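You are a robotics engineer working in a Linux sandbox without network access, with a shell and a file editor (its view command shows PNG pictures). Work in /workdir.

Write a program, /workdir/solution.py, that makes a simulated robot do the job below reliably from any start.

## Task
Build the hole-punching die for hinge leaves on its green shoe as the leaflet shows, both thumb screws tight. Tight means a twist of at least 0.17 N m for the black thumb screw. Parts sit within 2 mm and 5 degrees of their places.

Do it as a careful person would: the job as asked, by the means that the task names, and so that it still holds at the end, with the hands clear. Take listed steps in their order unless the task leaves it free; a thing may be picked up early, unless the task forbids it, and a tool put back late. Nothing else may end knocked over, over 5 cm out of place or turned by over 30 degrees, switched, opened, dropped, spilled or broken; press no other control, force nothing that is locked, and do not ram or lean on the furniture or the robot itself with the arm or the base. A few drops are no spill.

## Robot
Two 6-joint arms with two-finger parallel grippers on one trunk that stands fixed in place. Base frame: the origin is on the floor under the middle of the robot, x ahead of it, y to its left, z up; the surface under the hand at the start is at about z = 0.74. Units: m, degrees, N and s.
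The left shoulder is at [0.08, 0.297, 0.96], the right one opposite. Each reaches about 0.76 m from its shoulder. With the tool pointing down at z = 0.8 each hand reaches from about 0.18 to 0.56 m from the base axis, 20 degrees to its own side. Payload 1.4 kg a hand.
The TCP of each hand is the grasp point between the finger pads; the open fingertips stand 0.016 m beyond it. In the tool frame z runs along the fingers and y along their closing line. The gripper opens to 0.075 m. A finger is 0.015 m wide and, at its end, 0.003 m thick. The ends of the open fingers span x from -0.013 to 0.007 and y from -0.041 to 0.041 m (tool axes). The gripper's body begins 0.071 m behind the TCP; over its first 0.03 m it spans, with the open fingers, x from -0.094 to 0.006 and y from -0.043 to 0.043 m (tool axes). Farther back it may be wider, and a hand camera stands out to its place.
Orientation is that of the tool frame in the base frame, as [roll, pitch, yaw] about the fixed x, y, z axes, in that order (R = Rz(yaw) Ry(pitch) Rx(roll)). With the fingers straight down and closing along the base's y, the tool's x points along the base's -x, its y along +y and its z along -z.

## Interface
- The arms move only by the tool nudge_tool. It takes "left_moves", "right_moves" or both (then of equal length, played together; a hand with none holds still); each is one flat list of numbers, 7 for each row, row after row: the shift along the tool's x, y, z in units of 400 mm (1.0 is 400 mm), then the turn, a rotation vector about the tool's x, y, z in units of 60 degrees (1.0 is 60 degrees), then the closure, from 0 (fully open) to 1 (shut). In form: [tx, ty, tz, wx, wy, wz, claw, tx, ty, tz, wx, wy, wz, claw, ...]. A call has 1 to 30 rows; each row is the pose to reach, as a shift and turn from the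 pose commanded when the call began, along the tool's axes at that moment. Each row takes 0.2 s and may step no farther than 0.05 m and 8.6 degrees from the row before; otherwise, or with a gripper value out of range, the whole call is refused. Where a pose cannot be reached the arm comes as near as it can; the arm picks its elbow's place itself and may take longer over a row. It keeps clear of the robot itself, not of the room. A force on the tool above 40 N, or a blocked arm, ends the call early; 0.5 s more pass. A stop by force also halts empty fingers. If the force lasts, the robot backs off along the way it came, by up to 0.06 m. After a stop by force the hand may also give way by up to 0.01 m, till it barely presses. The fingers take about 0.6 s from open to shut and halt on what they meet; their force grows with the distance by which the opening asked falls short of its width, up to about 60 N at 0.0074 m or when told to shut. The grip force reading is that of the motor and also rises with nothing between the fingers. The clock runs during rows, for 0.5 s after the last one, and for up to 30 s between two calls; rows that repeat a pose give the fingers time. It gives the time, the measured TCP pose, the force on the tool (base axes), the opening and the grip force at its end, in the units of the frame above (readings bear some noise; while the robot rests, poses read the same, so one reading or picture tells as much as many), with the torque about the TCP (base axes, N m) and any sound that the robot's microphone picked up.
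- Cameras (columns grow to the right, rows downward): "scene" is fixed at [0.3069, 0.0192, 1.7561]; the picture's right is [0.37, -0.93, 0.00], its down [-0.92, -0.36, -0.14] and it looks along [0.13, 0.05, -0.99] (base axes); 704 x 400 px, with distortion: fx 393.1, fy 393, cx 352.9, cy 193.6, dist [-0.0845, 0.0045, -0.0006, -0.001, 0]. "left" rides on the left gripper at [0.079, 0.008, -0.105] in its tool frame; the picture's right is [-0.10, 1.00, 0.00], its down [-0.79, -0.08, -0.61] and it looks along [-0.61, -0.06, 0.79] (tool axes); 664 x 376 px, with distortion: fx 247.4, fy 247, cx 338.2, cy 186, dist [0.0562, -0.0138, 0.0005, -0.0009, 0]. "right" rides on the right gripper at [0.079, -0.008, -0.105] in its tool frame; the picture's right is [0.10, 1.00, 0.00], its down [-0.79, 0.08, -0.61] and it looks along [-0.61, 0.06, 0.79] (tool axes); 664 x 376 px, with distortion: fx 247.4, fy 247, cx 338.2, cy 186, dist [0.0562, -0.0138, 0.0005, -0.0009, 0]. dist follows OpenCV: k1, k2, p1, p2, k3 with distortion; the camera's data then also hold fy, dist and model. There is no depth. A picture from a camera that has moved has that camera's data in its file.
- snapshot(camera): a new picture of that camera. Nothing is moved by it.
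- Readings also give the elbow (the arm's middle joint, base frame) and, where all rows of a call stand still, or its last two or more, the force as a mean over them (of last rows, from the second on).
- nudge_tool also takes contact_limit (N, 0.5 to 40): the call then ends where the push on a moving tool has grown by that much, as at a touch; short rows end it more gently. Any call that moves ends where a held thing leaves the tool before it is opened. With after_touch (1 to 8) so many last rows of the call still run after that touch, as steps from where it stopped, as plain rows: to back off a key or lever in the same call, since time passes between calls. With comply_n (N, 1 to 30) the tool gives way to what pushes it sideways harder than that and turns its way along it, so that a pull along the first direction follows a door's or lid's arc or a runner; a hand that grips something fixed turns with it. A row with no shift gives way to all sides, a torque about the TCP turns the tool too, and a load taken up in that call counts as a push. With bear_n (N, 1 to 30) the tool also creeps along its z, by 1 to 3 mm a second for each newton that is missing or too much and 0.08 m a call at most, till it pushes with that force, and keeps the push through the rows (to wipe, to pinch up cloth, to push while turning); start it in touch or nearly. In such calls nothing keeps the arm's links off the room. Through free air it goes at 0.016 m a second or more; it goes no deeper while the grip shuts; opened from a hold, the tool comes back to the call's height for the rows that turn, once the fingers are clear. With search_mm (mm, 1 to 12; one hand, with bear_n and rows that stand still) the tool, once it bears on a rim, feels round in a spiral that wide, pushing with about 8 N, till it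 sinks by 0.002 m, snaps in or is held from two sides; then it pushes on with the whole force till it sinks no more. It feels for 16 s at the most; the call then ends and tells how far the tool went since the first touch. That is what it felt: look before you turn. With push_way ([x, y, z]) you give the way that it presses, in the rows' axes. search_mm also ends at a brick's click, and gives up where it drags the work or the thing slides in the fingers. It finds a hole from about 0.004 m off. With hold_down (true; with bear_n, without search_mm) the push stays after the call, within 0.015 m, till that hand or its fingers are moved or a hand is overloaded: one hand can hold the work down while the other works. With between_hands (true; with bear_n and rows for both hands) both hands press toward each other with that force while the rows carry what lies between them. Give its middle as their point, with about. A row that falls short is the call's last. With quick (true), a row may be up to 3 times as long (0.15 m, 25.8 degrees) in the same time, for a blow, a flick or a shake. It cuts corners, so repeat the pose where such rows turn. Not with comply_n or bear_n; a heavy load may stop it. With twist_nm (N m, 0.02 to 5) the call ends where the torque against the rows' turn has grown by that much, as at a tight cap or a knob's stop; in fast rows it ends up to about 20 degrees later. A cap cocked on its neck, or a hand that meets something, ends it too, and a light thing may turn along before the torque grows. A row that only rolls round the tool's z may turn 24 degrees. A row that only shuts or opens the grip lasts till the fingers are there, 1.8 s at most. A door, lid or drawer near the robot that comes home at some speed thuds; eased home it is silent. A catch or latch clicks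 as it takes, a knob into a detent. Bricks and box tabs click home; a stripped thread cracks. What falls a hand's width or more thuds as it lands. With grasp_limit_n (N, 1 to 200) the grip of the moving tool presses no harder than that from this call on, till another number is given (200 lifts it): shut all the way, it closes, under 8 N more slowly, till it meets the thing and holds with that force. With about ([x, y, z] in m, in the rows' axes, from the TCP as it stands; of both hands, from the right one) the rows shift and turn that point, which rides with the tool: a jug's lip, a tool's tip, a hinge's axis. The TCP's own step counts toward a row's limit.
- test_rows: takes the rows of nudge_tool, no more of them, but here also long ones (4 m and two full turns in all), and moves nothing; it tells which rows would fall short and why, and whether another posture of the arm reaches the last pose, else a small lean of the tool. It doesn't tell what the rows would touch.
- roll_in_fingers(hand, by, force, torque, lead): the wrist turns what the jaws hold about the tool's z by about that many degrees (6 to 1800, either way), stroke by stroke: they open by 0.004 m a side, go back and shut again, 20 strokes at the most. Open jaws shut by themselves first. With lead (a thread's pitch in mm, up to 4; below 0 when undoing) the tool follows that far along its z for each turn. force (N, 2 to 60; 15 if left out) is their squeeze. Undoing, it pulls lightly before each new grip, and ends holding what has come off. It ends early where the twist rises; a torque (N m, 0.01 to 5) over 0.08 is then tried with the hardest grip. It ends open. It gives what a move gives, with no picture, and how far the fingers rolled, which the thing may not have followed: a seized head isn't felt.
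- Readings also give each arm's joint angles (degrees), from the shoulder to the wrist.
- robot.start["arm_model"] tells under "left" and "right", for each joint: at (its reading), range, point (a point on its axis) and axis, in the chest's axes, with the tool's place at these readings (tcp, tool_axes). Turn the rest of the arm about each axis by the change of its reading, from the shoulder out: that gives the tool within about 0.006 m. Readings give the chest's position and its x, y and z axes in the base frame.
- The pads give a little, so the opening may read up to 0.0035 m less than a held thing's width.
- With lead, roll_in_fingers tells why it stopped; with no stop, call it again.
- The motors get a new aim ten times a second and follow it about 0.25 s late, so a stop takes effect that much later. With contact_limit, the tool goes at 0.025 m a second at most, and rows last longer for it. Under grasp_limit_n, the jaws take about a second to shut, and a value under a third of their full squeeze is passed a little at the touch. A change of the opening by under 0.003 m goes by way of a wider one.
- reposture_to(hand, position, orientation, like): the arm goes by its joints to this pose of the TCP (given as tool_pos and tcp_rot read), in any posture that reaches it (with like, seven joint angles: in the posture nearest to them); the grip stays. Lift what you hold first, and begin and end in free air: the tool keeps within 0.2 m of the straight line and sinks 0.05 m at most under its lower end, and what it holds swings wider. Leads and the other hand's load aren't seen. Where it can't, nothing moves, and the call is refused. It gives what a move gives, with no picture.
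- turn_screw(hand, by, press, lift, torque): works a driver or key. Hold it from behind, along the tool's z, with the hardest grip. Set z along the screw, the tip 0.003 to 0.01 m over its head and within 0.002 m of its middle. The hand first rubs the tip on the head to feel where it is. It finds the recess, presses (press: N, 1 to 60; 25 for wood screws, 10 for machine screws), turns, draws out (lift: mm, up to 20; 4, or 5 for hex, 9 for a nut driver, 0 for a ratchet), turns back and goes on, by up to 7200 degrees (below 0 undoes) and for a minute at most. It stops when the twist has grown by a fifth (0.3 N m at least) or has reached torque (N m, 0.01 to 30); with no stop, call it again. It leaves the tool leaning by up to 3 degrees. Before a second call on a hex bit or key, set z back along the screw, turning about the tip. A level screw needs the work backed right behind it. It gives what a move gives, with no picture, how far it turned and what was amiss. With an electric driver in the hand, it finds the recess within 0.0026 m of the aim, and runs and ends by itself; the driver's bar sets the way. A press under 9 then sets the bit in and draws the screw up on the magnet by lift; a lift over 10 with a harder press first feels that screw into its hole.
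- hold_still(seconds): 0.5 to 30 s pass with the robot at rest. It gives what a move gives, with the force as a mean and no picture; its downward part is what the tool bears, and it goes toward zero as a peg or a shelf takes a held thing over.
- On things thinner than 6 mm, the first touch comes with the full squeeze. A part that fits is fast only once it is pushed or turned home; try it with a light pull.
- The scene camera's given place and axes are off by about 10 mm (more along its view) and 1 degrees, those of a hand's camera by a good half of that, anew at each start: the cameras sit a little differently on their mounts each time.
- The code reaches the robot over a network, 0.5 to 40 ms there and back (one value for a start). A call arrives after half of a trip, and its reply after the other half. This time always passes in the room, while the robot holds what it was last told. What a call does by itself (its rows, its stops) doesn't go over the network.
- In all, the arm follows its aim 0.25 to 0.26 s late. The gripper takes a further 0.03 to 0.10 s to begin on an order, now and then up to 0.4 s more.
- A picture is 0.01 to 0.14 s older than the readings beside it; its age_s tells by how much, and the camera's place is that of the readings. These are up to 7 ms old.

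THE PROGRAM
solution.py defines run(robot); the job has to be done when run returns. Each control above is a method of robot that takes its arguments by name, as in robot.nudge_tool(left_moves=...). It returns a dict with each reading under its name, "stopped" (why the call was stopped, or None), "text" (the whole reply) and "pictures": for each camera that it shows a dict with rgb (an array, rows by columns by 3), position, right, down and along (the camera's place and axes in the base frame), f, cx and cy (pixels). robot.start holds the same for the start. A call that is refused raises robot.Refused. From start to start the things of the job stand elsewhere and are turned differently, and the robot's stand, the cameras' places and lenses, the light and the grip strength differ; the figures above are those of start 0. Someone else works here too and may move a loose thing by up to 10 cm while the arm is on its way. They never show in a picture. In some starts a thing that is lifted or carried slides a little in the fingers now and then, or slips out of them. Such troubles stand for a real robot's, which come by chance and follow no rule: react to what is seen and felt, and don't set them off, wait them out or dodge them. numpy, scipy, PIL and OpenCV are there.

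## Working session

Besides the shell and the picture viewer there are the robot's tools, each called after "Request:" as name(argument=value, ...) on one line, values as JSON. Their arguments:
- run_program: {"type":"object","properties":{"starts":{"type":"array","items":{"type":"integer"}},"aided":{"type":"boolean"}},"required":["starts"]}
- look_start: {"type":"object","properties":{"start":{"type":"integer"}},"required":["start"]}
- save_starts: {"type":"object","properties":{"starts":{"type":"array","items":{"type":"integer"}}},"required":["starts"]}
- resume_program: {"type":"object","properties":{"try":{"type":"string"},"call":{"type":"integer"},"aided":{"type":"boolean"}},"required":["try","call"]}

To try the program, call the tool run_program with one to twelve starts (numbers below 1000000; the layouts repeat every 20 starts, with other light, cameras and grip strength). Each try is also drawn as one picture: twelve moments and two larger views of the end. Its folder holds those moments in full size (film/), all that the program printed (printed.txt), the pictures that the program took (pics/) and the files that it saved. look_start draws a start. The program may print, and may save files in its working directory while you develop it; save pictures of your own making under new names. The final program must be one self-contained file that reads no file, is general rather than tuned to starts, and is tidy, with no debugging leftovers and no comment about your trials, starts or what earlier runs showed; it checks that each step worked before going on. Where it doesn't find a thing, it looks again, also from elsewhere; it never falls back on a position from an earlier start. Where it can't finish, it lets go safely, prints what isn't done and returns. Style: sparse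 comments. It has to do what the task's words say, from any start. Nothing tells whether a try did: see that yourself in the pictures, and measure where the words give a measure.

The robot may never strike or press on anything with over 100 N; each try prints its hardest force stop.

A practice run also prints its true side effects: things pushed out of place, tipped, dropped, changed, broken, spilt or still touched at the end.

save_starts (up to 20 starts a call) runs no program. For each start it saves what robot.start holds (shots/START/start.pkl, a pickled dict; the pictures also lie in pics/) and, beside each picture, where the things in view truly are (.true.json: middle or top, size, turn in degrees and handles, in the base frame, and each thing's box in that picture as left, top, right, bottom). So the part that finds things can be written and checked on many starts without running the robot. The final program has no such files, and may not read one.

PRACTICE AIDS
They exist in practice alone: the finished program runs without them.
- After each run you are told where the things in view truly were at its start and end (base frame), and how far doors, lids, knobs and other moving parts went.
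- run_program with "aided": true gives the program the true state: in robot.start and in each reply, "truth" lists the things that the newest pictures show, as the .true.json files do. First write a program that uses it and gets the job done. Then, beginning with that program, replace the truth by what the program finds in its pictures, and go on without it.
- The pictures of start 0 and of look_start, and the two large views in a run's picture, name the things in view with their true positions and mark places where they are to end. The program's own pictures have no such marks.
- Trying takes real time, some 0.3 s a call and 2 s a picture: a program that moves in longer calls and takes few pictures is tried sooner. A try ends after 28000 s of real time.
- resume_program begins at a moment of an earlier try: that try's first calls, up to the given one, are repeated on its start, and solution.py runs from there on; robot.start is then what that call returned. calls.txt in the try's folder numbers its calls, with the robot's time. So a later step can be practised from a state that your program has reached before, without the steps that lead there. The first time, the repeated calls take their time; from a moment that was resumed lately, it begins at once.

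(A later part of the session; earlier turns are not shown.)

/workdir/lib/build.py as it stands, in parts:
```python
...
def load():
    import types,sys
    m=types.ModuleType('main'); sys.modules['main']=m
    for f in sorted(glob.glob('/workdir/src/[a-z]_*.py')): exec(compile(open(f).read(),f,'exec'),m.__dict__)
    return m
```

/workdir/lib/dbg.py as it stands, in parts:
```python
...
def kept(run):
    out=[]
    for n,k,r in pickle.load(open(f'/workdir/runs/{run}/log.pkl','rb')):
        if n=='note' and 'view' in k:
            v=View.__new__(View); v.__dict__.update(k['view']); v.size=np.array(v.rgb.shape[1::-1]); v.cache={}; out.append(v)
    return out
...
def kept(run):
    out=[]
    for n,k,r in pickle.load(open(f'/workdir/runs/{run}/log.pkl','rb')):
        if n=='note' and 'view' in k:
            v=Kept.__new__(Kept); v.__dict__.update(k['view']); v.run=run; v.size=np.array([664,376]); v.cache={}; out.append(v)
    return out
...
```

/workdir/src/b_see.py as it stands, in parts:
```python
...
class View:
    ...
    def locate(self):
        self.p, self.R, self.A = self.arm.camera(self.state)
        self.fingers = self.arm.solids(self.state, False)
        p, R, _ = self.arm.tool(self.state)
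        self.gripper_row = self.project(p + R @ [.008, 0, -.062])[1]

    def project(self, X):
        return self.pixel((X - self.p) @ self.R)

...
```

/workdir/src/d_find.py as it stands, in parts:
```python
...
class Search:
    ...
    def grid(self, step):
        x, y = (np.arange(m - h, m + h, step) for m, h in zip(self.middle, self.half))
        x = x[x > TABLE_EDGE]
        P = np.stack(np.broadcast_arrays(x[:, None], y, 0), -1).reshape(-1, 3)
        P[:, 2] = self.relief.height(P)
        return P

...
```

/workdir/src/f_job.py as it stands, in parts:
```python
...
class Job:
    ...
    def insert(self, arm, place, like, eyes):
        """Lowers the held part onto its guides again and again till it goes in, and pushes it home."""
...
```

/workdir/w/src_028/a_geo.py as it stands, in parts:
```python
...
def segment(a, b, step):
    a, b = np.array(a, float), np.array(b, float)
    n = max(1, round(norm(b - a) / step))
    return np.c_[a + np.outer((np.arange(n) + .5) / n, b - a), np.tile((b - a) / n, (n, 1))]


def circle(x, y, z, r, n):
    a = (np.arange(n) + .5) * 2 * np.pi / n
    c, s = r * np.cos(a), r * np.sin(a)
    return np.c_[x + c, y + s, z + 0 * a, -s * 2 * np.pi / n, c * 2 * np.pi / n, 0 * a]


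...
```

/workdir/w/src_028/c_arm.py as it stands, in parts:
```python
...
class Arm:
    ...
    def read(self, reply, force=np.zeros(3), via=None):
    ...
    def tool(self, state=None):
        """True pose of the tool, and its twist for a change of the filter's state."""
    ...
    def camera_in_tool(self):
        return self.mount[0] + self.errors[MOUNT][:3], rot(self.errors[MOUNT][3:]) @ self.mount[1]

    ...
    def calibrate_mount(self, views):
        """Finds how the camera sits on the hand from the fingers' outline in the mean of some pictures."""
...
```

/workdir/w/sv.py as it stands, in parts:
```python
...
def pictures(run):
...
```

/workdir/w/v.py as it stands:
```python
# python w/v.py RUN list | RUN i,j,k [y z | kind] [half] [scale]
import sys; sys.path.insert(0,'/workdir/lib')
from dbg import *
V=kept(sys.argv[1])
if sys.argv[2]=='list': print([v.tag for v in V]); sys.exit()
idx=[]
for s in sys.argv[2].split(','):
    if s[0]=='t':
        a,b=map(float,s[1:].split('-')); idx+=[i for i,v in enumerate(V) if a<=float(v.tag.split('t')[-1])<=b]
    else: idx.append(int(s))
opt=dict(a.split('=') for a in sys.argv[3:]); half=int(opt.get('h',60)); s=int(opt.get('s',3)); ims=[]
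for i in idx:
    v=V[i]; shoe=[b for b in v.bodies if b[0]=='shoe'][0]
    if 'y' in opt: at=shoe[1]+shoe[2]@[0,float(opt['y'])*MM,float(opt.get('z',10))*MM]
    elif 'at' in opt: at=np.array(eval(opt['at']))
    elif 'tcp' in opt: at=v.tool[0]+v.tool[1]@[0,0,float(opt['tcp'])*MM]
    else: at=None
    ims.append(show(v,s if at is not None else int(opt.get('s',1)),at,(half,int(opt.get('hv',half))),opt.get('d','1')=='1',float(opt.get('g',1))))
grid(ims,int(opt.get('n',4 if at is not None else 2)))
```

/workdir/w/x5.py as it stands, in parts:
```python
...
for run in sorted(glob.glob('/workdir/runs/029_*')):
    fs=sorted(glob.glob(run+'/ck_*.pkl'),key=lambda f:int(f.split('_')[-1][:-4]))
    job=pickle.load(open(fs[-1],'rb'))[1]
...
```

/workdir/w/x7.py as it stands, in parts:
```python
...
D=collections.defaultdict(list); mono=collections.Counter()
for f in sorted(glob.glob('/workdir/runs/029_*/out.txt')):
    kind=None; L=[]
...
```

View /workdir/w/a.png

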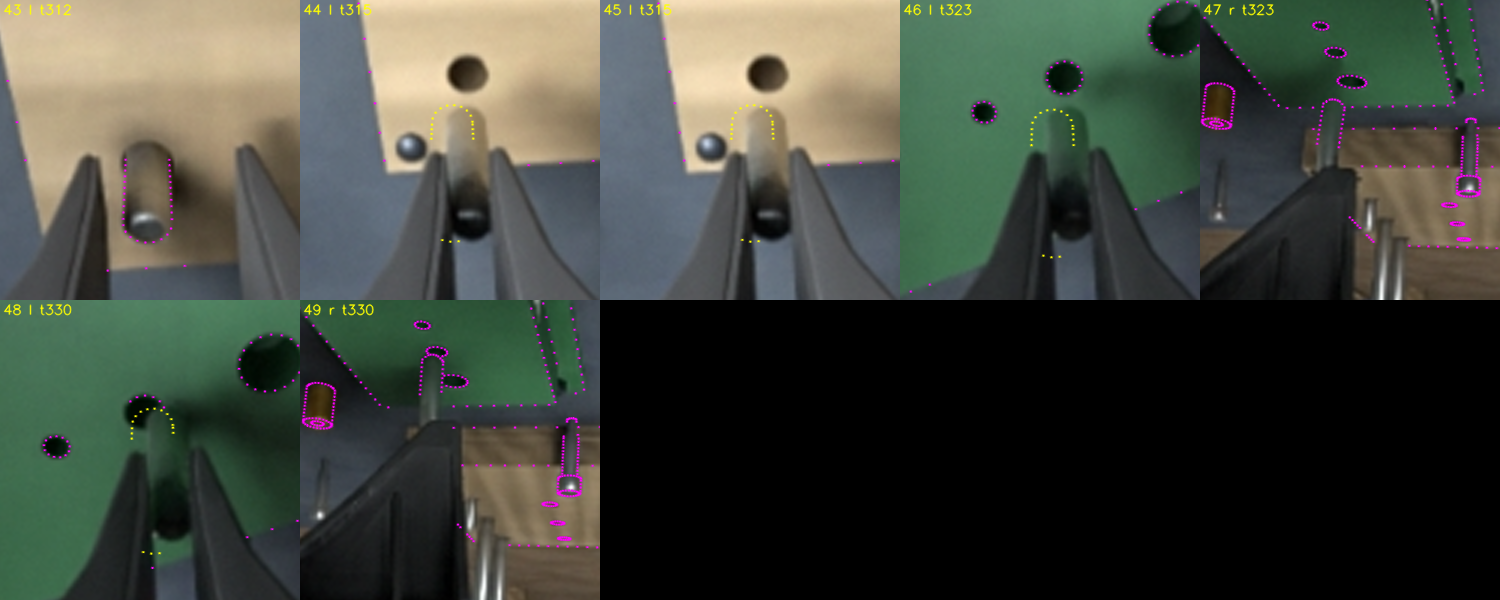

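```bash
cd /workdir; cat > w/x8.py <<'EOF'
import sys; sys.path.insert(0,'/workdir/w')
from sv import *
def fingers(arm):
    cp,cR=arm.camera_in_tool(); X=np.array([[0,0,.016],[0,.0375,.016],[0,-.0375,.016],[0,0,.04]]); C=(X-cp)@cR; return (C[:,:2]/C[:,2:]*247)
ims=[]
for run in sorted(glob.glob('/workdir/runs/029_*')):
    r=os.path.basename(run); job,V=pictures(r); o=r[-2:]
    fs=sorted(glob.glob(run+'/ck_*.pkl'),key=lambda f:int(f.split('_')[-1][:-4]))
    J=[pickle.load(open(f,'rb'))[1] for f in (fs[0],fs[-1])]
    for i,a in enumerate(job.arms):
        a.calibrate_mount(V[a.name]); f0=fingers(a)
        o+=' | %s %s'%(a.name[0],(a.errors[MOUNT]*np.r_[[1e3]*3,[57.3]*3]).round(1))+''.join(' d%s'%(fingers(j.arms[i])-f0)[[0,3]].ravel().round(1) for j in J)
        if r[-2:] in('59','40'):
            v=V[a.name][-1]; v.locate(); im=cv2.resize(np.clip(np.mean([x.rgb for x in V[a.name]],0)*1.5,0,255).astype(np.uint8),None,fx=2,fy=2,interpolation=cv2.INTER_CUBIC)
            p,R,_=a.tool(v.state)
            for sign in (1,-1):
                P=(FINGER_OUTLINE+[0,v.state.opening/MM/2,0])*[1,sign,1]*MM
                for j in range(7):
                    for u in (v.project(segment(P[j],P[j+1],.003)[:,:3]@R.T+p)+.5)*2-.5: cv2.circle(im,(int(u[0]*16),int(u[1]*16)),10,(255,0,255),-1,cv2.LINE_AA,4)
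            ims.append(im[330:,300:1000])
    print(o.replace('  ',' '))
grid(ims,2)
EOF
python w/x8.py
```

```text
40 | l [ 3.  0.7 -6.5 -0.8 0.4 -0.3] d[-0.7 -0.9 -0.4 -0.8] d[-0.8 -1.2 -0.5 -1.1] | r [ 0.7 1.1 4.2 -0.3 -0.2 -0.1] d[-0.2 0.  0.  0. ] d[-0.3 -0.8 -0.1 -0.6]
41 | l [ 9.7 7.6 -7.2 -0.5 1.1 -0.9] d[-0.3 -1. -0.1 -1. ] d[-0.4 -1.2 -0.2 -1.2] | r [ 1.1 -0.4 3.1 -0.8 0. -0.5] d[-0.2 -0.2 -0. -0.3] d[-0.3 -0.9 -0. -0.9]
43 | l [ 1.3 -8.2 9. -0.5 0.5 -0.4] d[-0.2 -0.5 -0. -0.5] d[-0.5 -1.7 -0.3 -1.5] | r [-6.7 -2.9 2. -0.3 0.4 -0.1] d[-0.4 -0.2 -0.2 -0.2] d[-0.1 -0.7 0.1 -0.8]
44 | l [ 5.5  1.2 -11.8  0.3  0.6 -0.3] d[-0.1 -0.1 -0. -0.2] d[-0.1 -0.4 -0.1 -0.3] | r [-4.9 -0.9 7.7 -0.4 0.8 -0.3] d[-0.2 -0.4 0.1 -0.5] d[-0.3 -1.1 0. -1.1]
46 | l [-3.2 -4.3 -2.2 -0.2 0.6 -0.7] d[-0. -0.4 0.1 -0.6] d[-0.2 -0.7 -0.1 -1. ] | r [ 0.3 2.7 12.6 0.1 0.3 0.1] d[ 0. -0.3 0. -0.4] d[-0.2 -0.9 -0. -0.9]
47 | l [-0.8 2.7 -0.1 -0.  0.2 -0.4] d[-0.3 -0.3 -0.1 -0.5] d[-0.8 -1.2 -0.5 -1.1] | r [-0.9 -7.4 5.8 0.3 0.1 -0.7] d[-0.3 -0.4 0. -0.5] d[-0.7 -1.6 -0.2 -1.4]
51 | l [-2.4 -3.  8.4 0.1 0.4 -0.5] d[0.1 0.1 0. 0.1] d[-0.5 -0.8 -0.4 -0.7] | r [-4.2 8.4 7.1 -0.3 0.1 -0.5] d[-0.2 -0.2 -0.1 -0.3] d[-0.3 -0.7 -0.2 -0.6]
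52 | l [-4.1 -3.9 -1.2 -0.2 0.8 0.2] d[-0. -0.1 0. -0.3] d[-0.4 -0.5 -0.2 -0.7] | r [-8. -7.1 -0.1 -0.5 0.7 -0.6] d[-0.2 -0.1 -0. -0.2] d[-0.3 -0.3 -0.1 -0.3]
53 | l [-2.3 5.4 -0.2 -0.6 0.7 -0. ] d[-0.1 -0.5 -0. -0.7] d[-0.2 -0.8 -0.1 -0.8] | r [ 1.3 -1.2 4.4 0.1 -0.1 -0.3] d[-0.1 -0.4 -0. -0.6] d[-0.3 -0.7 -0.1 -0.8]
57 | l [ 4.5 -3.9 -7.5 -0.3 0.1 -0.7] d[-0.2 -0.8 -0. -0.8] d[-0.2 -0.9 -0.1 -0.9] | r [-7.3 0.8 5.6 -0.9 0.3 -0.4] d[-0.3 -0.2 -0.1 -0.2] d[-0.1 -0.7 0. -0.6]
58 | l [ 7.2 4.2 -4.6 -0.1 0.5 -0.4] d[-0.1 -0.3 -0. -0.4] d[-0.3 -1. -0.2 -0.9] | r [-3.4 -3.  1.7 -0.7 0.6 -0.7] d[-0.2 -0.3 -0. -0.4] d[-0.3 -1.6 -0. -1.5]
59 | l [-1.9 1.8 4.8 0.5 -0.4 -0.4] d[ 3.8 0.2 3.2 -0.5] d[ 7.4 0.5 6.2 -0.9] | r [-5.2 7.8 0. -0.2 0.3 -0.2] d[-0.2 -0.6 -0.1 -0.7] d[-0.1 -1.3 -0. -1.2]
```

View /workdir/w/a.png

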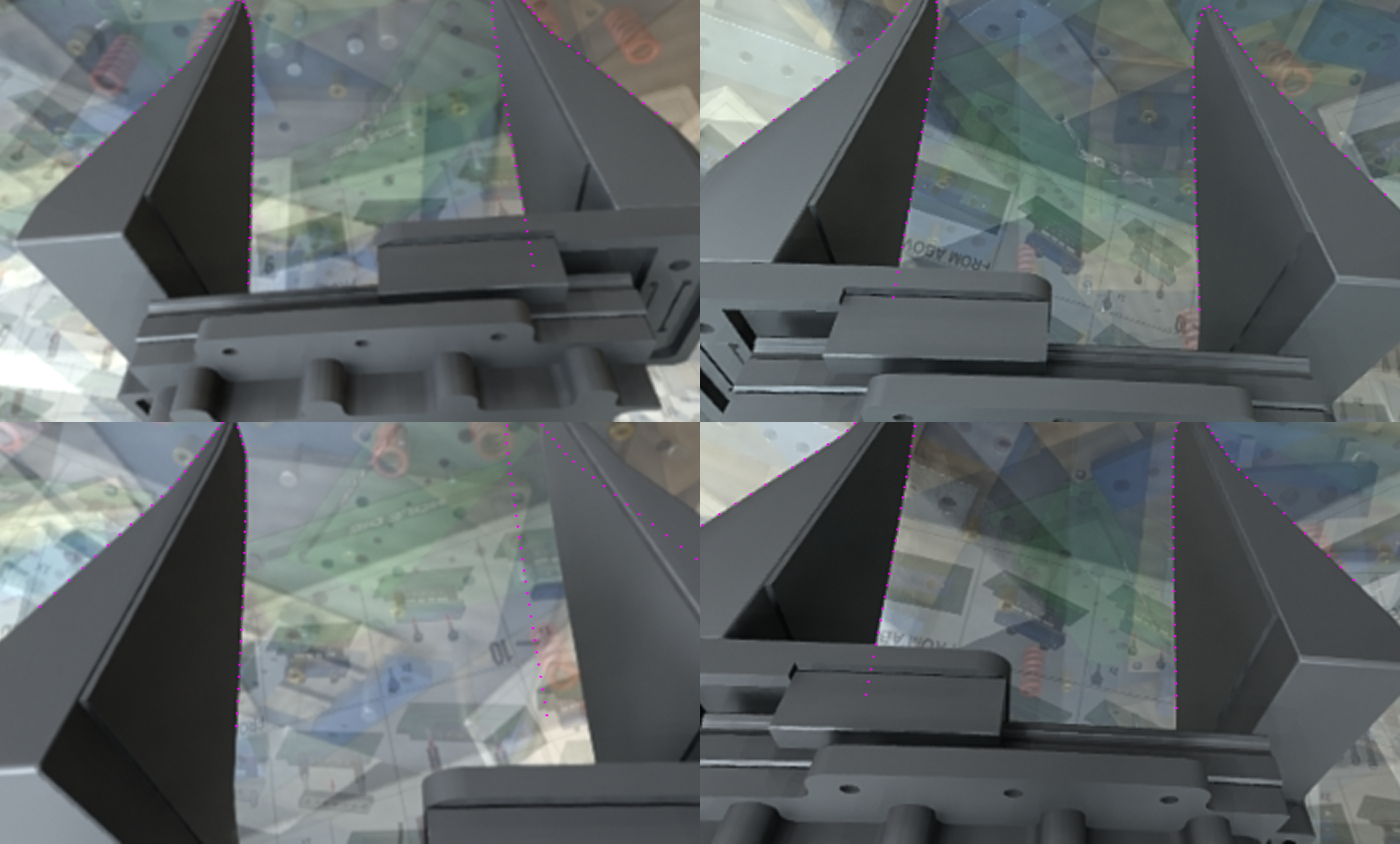

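```bash
cd /workdir; awk '$1>=510 && $1<=760' runs/029_start40/out.txt | sed 's/ aim.*//' | cut -c1-120 | head -64; python w/v.py 029_start40 t775-777,t799-801 h=200 hv=130 y=0 z=75 s=2 n=2 g=1.3
```

```text
 510    look [0.67 0.52] foot [40.3  0.  76.6] axis [29.5  0.1] sd [0.2 0.2 0.3]
 513    landed [ 1.2 -0.1 -0.0] 0.65
 515    pressed [ 3.0 -1.8 -0.0] 1.66 [ 0.8 -0.8  9.2]
 516    look [0.76 0.55] foot [40.5  0.1 76.5] axis [29.7  0.2] sd [0.2 0.2 0.3]
 516    seen [ 2.4  1.7 -0.0] -0.21
 519    landed [-0.3 -0.3 -0.0] 2.26
 521    pressed [ 0.7 -2.1 -0.0] 13.46 [ 1.2 -0.8  1.4]
 524    pushed [ 4.7 -2.5 -0.9] [ 2.6 -2.5  5.9]
 528    look [0.74 0.69] pillar [ 0.498 -0.049  0.745] lean 0.5
 528    left at [-0.3 -0.2 -0.0] 0.49
 528 TAKE spring [0.32  0.078 0.741] lean 0.3 arm 0 cost 0.82 0.19 tilt 15.18
 534    look [0.72] spring [0.32  0.077 0.741] lean 0.2
 538    lower [ 0.3 -0.0  0.2]
 538    look [0.61] spring [0.32  0.077 0.741] lean 0.2
 539    grip 22.00
 542    look [0.75] foot [ 8.  -0.3 40.4] axis [15.1 -0.4] sd [0.3 0.2 0.6]
 542  PUT cost 0.19 True foot [ 8.  -0.3 40.4] axis [15.1 -0.4] sd [0.3 0.2 0.6]
 550    look [0.77 0.64] foot [ 7.9 -0.5 40.9] axis [15.6 -0.8] sd [0.2 0.1 0.3]
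 554    landed [ 1.1  0.2  0.0] 2.35
 555    pressed [-2.7  1.4  0.0] 15.95 [ 0.1  0.7  0.6]
 560    pushed [ 0.9 -1.4 -3.6] [ 1.2 -0.1 12.1]
 565    look [0.82 -1.00] spring [0.497 0.097 0.764] lean 0.5
 565    left at [-1.3  1.3  2.1] 0.49
 565 TROUBLE the spring is not home
 565 TAKE spring [0.497 0.097 0.764] lean 0.5 arm 0 cost 1.45 0.23 tilt 14.64
 574    look [0.82] spring [0.498 0.098 0.764] lean 0.4
 578    lower [ 1.2  0.5  1.9]
 582    lower [ 0.8 -0.1  0.5]
 582    look [0.66] spring [0.498 0.097 0.763] lean 1.0
 583    grip 21.90
 586    look [0.72] foot [ 6.9 -0.4 43.1] axis [14.6 -0.5] sd [0.3 0.2 0.7]
 586  PUT cost 0.18 True foot [ 6.9 -0.4 43.1] axis [14.6 -0.5] sd [0.3 0.2 0.7]
 596    look [0.79 0.55] foot [ 6.9 -0.4 43.9] axis [15.2 -0.8] sd [0.2 0.1 0.3]
 600    landed [-0.4  0.1  0.0] 3.65
 601    pressed [-3.6  1.7  0.0] 16.86 [-0.110  0.360  0.930]
 606    pushed [ 1.0 -1.0 -3.5] [ 1.4 -0.4 13.6]
 611    look [0.78 -1.00] spring [0.496 0.096 0.764] lean 0.1
 611    left at [-2.2  0.3  2.5] 0.14
 611 TROUBLE the spring is not home
 611 TAKE spring [0.496 0.096 0.764] lean 0.1 arm 0 cost 1.70 0.21 tilt 14.95
 615    look [0.84] spring [0.496 0.097 0.765] lean 0.3
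 619    lower [ 1.2  0.3  2.0]
 622    lower [-0.0  0.4  0.1]
 622    look [0.62] spring [0.497 0.096 0.763] lean 0.8
 624    grip 22.30
 627    look [0.69] foot [ 5.7 -0.4 44.1] axis [13.6 -0.5] sd [0.3 0.2 0.7]
 627  PUT cost 0.15 True foot [ 5.7 -0.4 44.1] axis [13.6 -0.5] sd [0.3 0.2 0.7]
 641    look [0.73 0.67] foot [ 5.3 -0.6 44.9] axis [13.7 -0.7] sd [0.2 0.1 0.3]
 644    landed [ 0.2  0.2  0.0] 3.21
 646    pressed [-2.6  1.7  0.0] 15.87 [-0.2  0.3  1.2]
 651    pushed [ 0.4 -1.0 -3.0] [ 1.7 -0.1 14.1]
 655    look [0.78 0.72] spring [0.498 0.097 0.763] lean 1.3
 655    left at [-0.8  1.2  0.8] 1.33
 655 TAKE spring [0.587 0.18  0.74 ] lean 0.7 arm 0 cost 2.06 0.70 tilt 29.28
 661    look [0.70] spring [0.587 0.18  0.74 ] lean 0.8
 665    lower [ 0.7  1.2  1.6]
 668    lower [-0.0  0.2  0.0]
 668    look [0.56] spring [0.587 0.18  0.74 ] lean 0.8
 670    grip 22.10
 672    look [0.78] foot [15.3 -0.1 37.6] axis [30.4 -0.2] sd [0.3 0.2 0.4]
 672  PUT cost 0.98 True foot [15.3 -0.1 37.6] axis [30.4 -0.2] sd [0.3 0.2 0.4]
 685    look [0.71 0.65] foot [15.5 -0.2 37. ] axis [28.7 -0.4] sd [0.3 0.1 0.3]
 689    landed [ 0.6  0.2 -0.0] 1.18
 690    pressed [ 3.0 -2.7 -0.0] 1.63 [ 0.1  0.5  5.6]
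```

View /workdir/w/a.png

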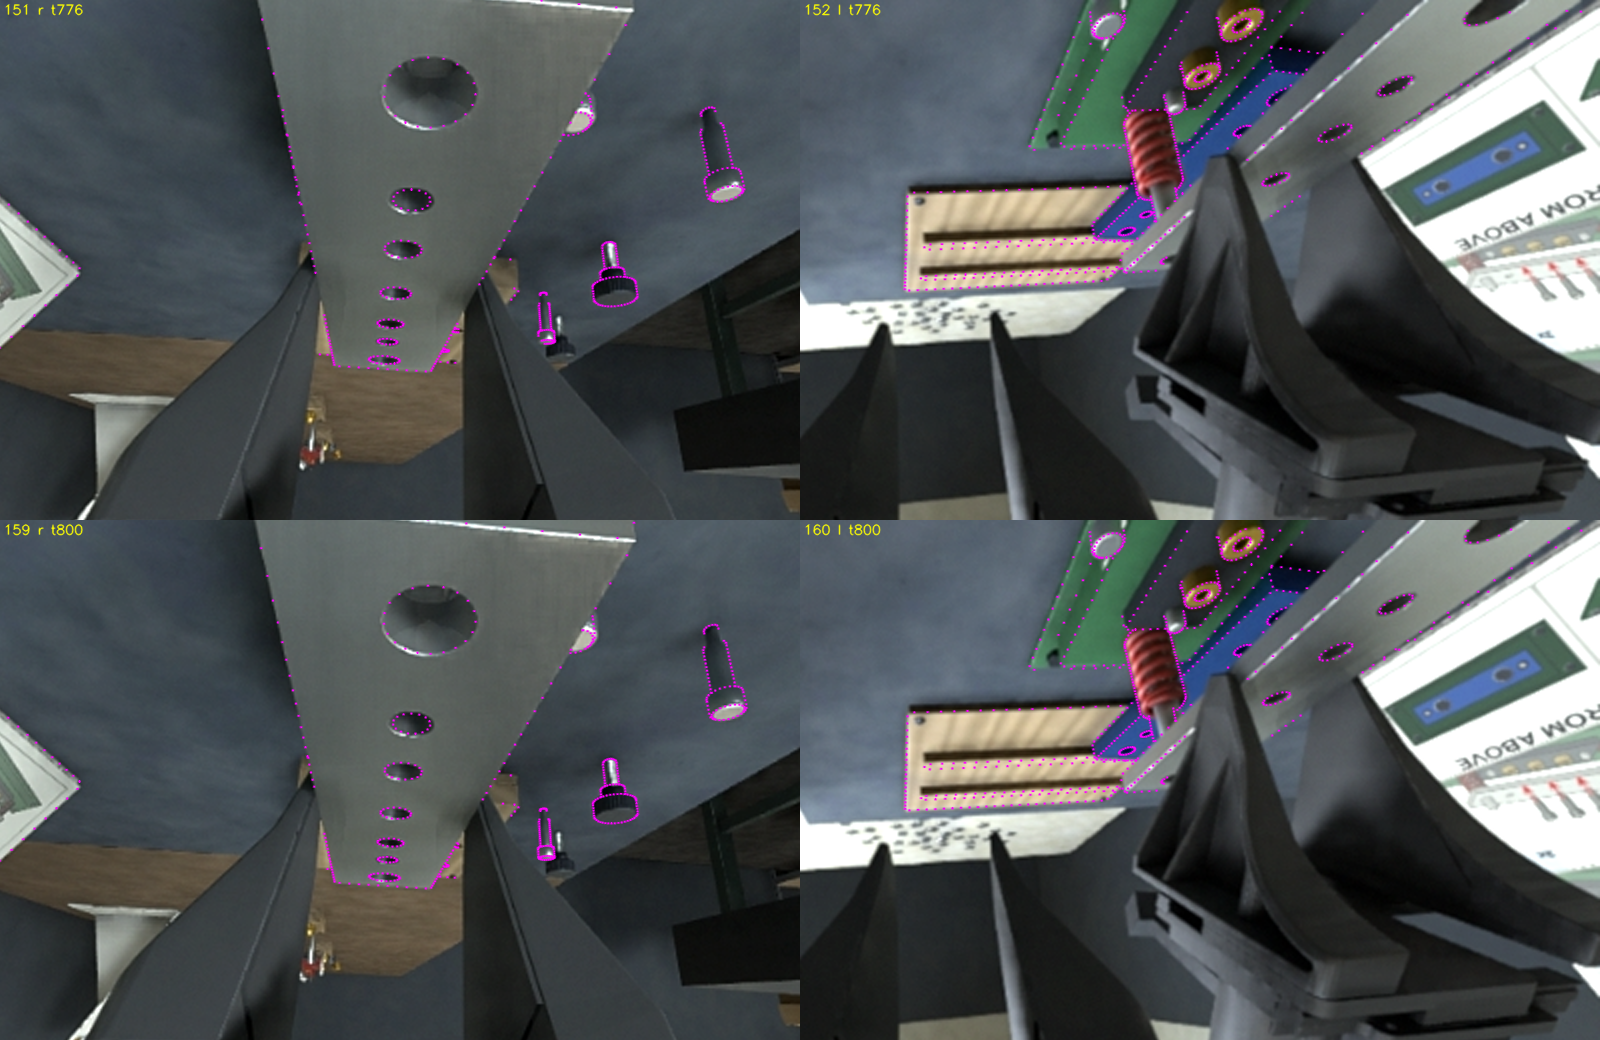

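```bash
cd /workdir; cat > w/x9.py <<'EOF'
import sys,glob; sys.path.insert(0,'/workdir/lib')
from dbg import *
def tops(v,kind,h):
    sh=[b for b in v.bodies if b[0]=='shoe'][0]; o=[]
    for k,p,R in v.bodies:
        t=(p+R[:,2]*h-sh[1])@sh[2]/MM
        if k==kind and abs(t[0])<8 and abs(t[1])<80: o.append(t[:2]-[0,np.sign(t[1])*(72 if kind=='pillar' else 46)])
    return np.array(o).ravel()
V=kept('029_start40')
for v in V:
    t=float(v.tag.split('t')[-1])
    if 684<t<770 or 1080<t<1170: print(v.tag,tops(v,'pillar',.092).round(1),[round(f,2) for k,f,u in v.dots if k=='pillar'])
for run in sorted(glob.glob('/workdir/runs/029_*')):
    r=os.path.basename(run); V=kept(r); L=open(run+'/out.txt').read().split('\n'); o=r[-2:]
    for kind,g,h in (('die plate','dowel',.036),('punch plate','pillar',.092)):
        i=[i for i,l in enumerate(L) if 'TAKE '+kind in l]
        if not i: continue
        t=[float(l.split()[0]) for l in L[i[0]:] if 'landed' in l][0]
        v=[v for v in V if float(v.tag.split('t')[-1])<t][-1]; o+=' %s %s'%(g,tops(v,g,h).round(1))
    print(o)
EOF
python w/x9.py; awk '$1>=1083 && $1<=1160' runs/029_start40/out.txt | grep -v look | sed 's/ aim.*//' | cut -c1-120 | head -24
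```

```text
128 l t685 [ 0.2 -0.   0.5 -0.3] [np.float64(0.77)]
129 r t685 [ 0.2 -0.   0.5 -0.3] [np.float64(0.82)]
130 l t691 [ 0.2 -0.   2.4 -1.1] [np.float64(0.28)]
131 r t691 [ 0.2 -0.   2.4 -1.1] [np.float64(0.5)]
132 l t697 [ 0.2 -0.   3.  -1.2] [np.float64(0.26)]
133 r t697 [ 0.2 -0.   3.  -1.2] [np.float64(0.81)]
134 l t712 [ 0.2  0.   1.7 -1.3] [np.float64(0.56)]
135 r t712 [ 0.2  0.   1.7 -1.3] [np.float64(0.13)]
136 r t718 [ 0.2  0.   1.7 -1.3] [np.float64(0.46)]
137 r t721 [ 0.2  0.   1.7 -1.3] [np.float64(0.47)]
138 r t725 [ 0.2  0.   2.  -1.5] [np.float64(0.78)]
139 r t740 [ 0.2  0.   1.9 -1.6] []
140 l t740 [ 0.2  0.   1.9 -1.6] [np.float64(0.56)]
141 r t745 [ 0.2  0.   1.9 -1.4] []
142 l t745 [ 0.2  0.   1.9 -1.4] [np.float64(0.74)]
143 r t751 [ 0.2  0.   2.8 -0.6] []
144 l t751 [ 0.2  0.   2.8 -0.6] [np.float64(0.56)]
145 r t758 [0.1 0.  3.5 0.1] []
146 l t758 [0.1 0.  3.5 0.1] [np.float64(0.5)]
147 r t764 [ 0.1  0.   2.4 -0.3] []
148 l t764 [ 0.1  0.   2.4 -0.3] [np.float64(0.32)]
234 r t1089 [ 0.6  0.2 -0.8  0.5] []
235 l t1089 [ 0.6  0.2 -0.8  0.5] [np.float64(0.57), np.float64(0.66)]
236 r t1101 [ 1.7 -0.5  0.4  0.9] [np.float64(0.56), np.float64(0.06)]
237 l t1101 [ 1.7 -0.5  0.4  0.9] [np.float64(0.07), np.float64(0.65)]
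238 l t1114 [1.7 0.7 0.4 0.9] [np.float64(0.62)]
239 l t1117 [1.7 0.8 0.4 0.9] [np.float64(0.53)]
240 l t1121 [1.6 0.9 0.4 0.9] [np.float64(0.46)]
241 l t1131 [1.7 0.9 1.5 0. ] [np.float64(0.31), np.float64(0.51)]
242 r t1131 [1.7 0.9 1.5 0. ] [np.float64(0.43), np.float64(0.16)]
243 l t1137 [ 3.1  1.1  1.7 -0. ] [np.float64(0.36), np.float64(0.71)]
244 r t1137 [ 3.1  1.1  1.7 -0. ] [np.float64(0.41), np.float64(0.09)]
245 l t1149 [3.7 1.4 1.6 0.2] [np.float64(0.43), np.float64(0.59)]
246 r t1149 [3.7 1.4 1.6 0.2] [np.float64(0.69), np.float64(0.13)]
247 l t1157 [3.8 1.5 1.6 0.2] []
248 l t1160 [3.8 1.5 1.6 0.2] []
249 l t1164 [3.6 1.3 1.6 0.2] [np.float64(0.62)]
40 dowel [-1.2  0.7  0.5  0.2] pillar [ 0.2  0.   1.9 -1.6]
41 dowel [ 0.2  0.1  0.3 -0.1] pillar [ 0.2  0.1  0.6 -0.5]
43 dowel [ 0.4 -0.4 -0.5 -0.4] pillar [ 0.  -0.7  0.3 -0.5]
44 dowel [ 0.5 -0.2 -0.  -0.2]
46 dowel [ 0.1 -0.3  0.1 -0.3] pillar [-0.7 -1.   0.1 -0.1]
47 dowel [ 0.7 -0.7  0.5 -0.1] pillar [ 0.4 -0.7  0.4 -0.1]
51 dowel [-0.2 -0.4 -0.1 -0.4] pillar [-0.8 -1.   0.3  0. ]
52 dowel [-0.2 -0.1  0.2 -0.2] pillar [ 0.5 -0.2  0.5 -0.1]
53 dowel [ 0.2  0.2 -0.4 -0. ]
57 dowel [ 0.4 -0.4  0.4  0.3] pillar [ 0.4  0.1  0.4 -0.4]
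58 dowel [ 0.3 -0.3 -0.1  0. ] pillar [ 0.3 -0.4  0.9  0. ]
59 dowel [ 0.4  0.3  0.2 -0.2] pillar [ 0.2 -0.4  1.  -1.1]
1083 TROUBLE the punch plate does not go in
1083  PUT cost 9.61 True foot [ 4.9  0.2 15.2] axis [29.7 -0.5] sd [0.1 0.1 0.2]
1092    landed [ 0.1 -1.6 -0.2] 0.31
1094    pressed [-0.1 -1.4 -0.3] 3.83 [-1.3 -1.0  1.4]
1098    pushed [ 2.2  3.1 -1.4] [-1.8 -1.2  8.2]
1101    left at [ 1.4  1.2 -0.1] 0.78
1101 TAKE punch [0.368 0.055 0.741] lean 0.5 arm 0 cost 4.32 0.40 tilt 22.00
1117    lower [ 1.0  0.4  1.1]
1119    grip 10.30
1121  PUT cost 0.30 True foot [15.4  0.7 49.5] axis [18.9  0.7] sd [0.7 0.2 0.8]
1134    landed [ 0.1  0.6  0.0] 0.98
1136    pressed [ 1.2 -0.1  0.0] 1.67 [-1.6  1.4  6.3]
1137    seen [ 1.7  2.0  0.0] 0.09
1141    landed [ 1.2 -0.2  0.0] 1.47
1142    pressed [ 0.9 -1.1  0.0] 15.89 [-0.0  0.2  1.9]
1145    pushed [ 3.3 -2.1 -0.2] [ 3.7 -1.7  6.8]
1149    left at [ 1.3  0.3 -0.5] 0.58
1149 TAKE punch [0.364 0.261 0.74 ] lean 0.1 arm 0 cost 4.11 0.18 tilt 14.87
1160    lower [ 1.0  0.5  0.6]
```

```bash
cd /workdir; for r in 43 47 51 58 46; do echo == $r; grep -E "SWING|stroke|TROUBLE stopped|checkpoint screw" runs/029_start$r/out.txt | tail -n +3 | awk '/stroke/{gsub(/[\[\]]/," "); printf "%s/%s ",$5,$6; next} {print "\n" substr($0,1,70)}' | grep -v '^$'; done; python w/v.py 029_start51 t1395-1470 tcp=12 h=60 s=3 n=4 g=1.5; awk '$1>=1395 && $1<=1470' runs/029_start51/out.txt | cut -c1-120
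```

```text
== 43
1798 SWING 1 7.57 12 15.00
56.1/0.07 56.1/0.07 55.7/0.10 55.4/0.07 55.0/0.05 54.3/0.02 53.8/0.04 53.2/0.04 53.0/0.05 52.8/0.06 52.4/0.09 51.9/0.05 51.6/0.47 51.4/0.52 
[checkpoint screw at 46 mm: call 1195 t=2054.1 cpu=237]
2054 SWING 1 7.33 12 7.50
56.6/0.03 56.2/0.06 56.0/0.07 55.3/0.05 54.9/0.11 54.4/0.06 54.1/0.06 53.6/0.08 53.1/0.10 52.6/0.07 52.4/0.06 51.7/0.03 
2280 TROUBLE stopped in row 24 (right hand): the held thing left the t
2282 SWING 1 8.22 12 7.50
2310 TROUBLE stopped in row 21 (right hand): the held thing left the t
2313 SWING 1 9.50 12 22.50
50.8/0.41 50.7/0.34 
[checkpoint screw at -46 mm: call 1308 t=2362.8 cpu=248]
== 47
1470 SWING 0 7.32 12 7.50
55.9/-0.03 55.7/0.00 55.3/0.01 55.0/-0.01 54.4/-0.05 54.2/-0.01 53.7/-0.03 53.3/0.00 52.7/0.01 52.2/-0.01 51.8/0.03 51.5/0.00 50.9/0.34 
1707 TROUBLE stopped in row 17 (left hand): the held thing left the to
1709 SWING 0 8.26 12 7.50
50.7/0.18 51.2/0.23 50.8/0.35 50.8/0.56 
[checkpoint screw at 46 mm: call 1030 t=1787.4 cpu=219]
1787 SWING 1 7.49 12 15.00
55.7/0.05 55.3/0.01 54.9/0.03 54.5/0.06 54.2/0.06 53.9/0.04 53.4/0.05 52.8/0.02 52.4/0.01 51.9/0.00 51.6/0.05 51.3/0.02 51.0/0.35 50.9/0.33 
[checkpoint screw at -46 mm: call 1123 t=2038.2 cpu=228]
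== 51
1218 SWING 1 7.21 12 0.00
55.6/0.07 55.7/0.04 55.4/0.05 54.9/0.10 54.8/0.05 54.4/0.07 54.0/0.09 53.6/0.03 53.1/0.10 52.8/0.09 52.4/0.06 51.8/0.06 
1445 TROUBLE stopped in row 21 (right hand): the held thing left the t
1448 SWING 1 8.22 12 0.00
50.6/0.31 50.7/0.33 
[checkpoint screw at -46 mm: call 825 t=1495.1 cpu=173]
1495 SWING 1 7.20 12 0.00
55.9/-0.01 55.9/0.01 55.6/0.01 55.3/0.04 54.8/0.04 54.5/0.00 54.0/0.02 53.8/0.02 53.4/0.02 53.1/-0.01 52.5/0.04 52.2/0.03 51.7/0.20 
1732 TROUBLE stopped in row 12 (right hand): the held thing left the t
1734 SWING 1 8.12 12 7.50
51.6/0.25 51.5/0.21 51.5/0.25 51.4/0.53 51.3/0.57 
[checkpoint screw at 46 mm: call 951 t=1828.3 cpu=184]
== 58
1139 SWING 1 7.22 12 0.00
54.7/-0.03 54.3/0.00 54.0/-0.02 53.5/0.01 53.3/-0.01 52.8/0.00 52.5/-0.02 52.1/-0.01 51.8/-0.06 51.4/0.03 51.0/-0.04 50.7/0.01 50.2/0.36 50.0/0.36 
[checkpoint screw at -46 mm: call 759 t=1384.7 cpu=177]
1385 SWING 0 7.22 12 0.00
55.3/0.00 55.2/0.03 55.0/0.03 54.8/0.01 54.3/0.00 53.6/0.01 53.2/0.00 52.9/-0.01 52.3/0.07 51.7/0.04 51.4/0.03 50.9/0.03 50.5/0.32 
1624 TROUBLE stopped in row 14 (left hand): the held thing left the to
1627 SWING 0 8.24 12 0.00
49.8/0.38 50.5/0.32 
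[checkpoint screw at 46 mm: call 868 t=1674.4 cpu=189]
== 46
 853 SWING 1 7.17 12 0.00
55.5/0.09 55.2/0.06 55.1/0.06 54.9/0.03 54.4/0.07 54.0/0.03 53.3/0.03 53.0/0.03 52.6/0.04 52.1/0.04 51.8/0.04 51.9/0.02 51.3/0.38 51.2/0.42 
[checkpoint screw at -46 mm: call 564 t=1101.5 cpu=144]
1102 SWING 1 7.25 12 0.00
55.5/0.04 55.3/0.06 55.0/0.05 54.6/0.04 54.2/0.01 54.0/0.06 53.6/0.06 53.1/0.06 52.9/0.05 52.5/0.04 52.0/0.04 51.6/0.04 51.4/0.39 51.2/0.39 
[checkpoint screw at 46 mm: call 655 t=1345.1 cpu=152]
1398    stroke [ -0.7 -47.5  52.8] 0.09 [ 4.1  0.5  2.6]
1406    look [0.77] screw [ 0.441 -0.178  0.814] lean 0.8
1414    stroke [ -0.8 -47.4  52.4] 0.06 [ 4.3  0.1  2.5]
1423    look [0.78] screw [ 0.441 -0.177  0.814] lean 0.7
1430    stroke [ -0.7 -47.3  51.8] 0.06 [ 4.3  0.5  2.4]
1439    look [0.79] screw [ 0.441 -0.177  0.813] lean 0.6
1445 TROUBLE stopped in row 21 (right hand): the held thing left the tool; the commanded pose is now the measured one
1448 SWING 1 8.22 12 0.00
1452    look [0.82] screw [ 0.441 -0.177  0.812] lean 0.6
1456    lower [-0.1 -1.1  0.3]
1468    look [0.75] screw [ 0.441 -0.177  0.813] lean 0.4
```

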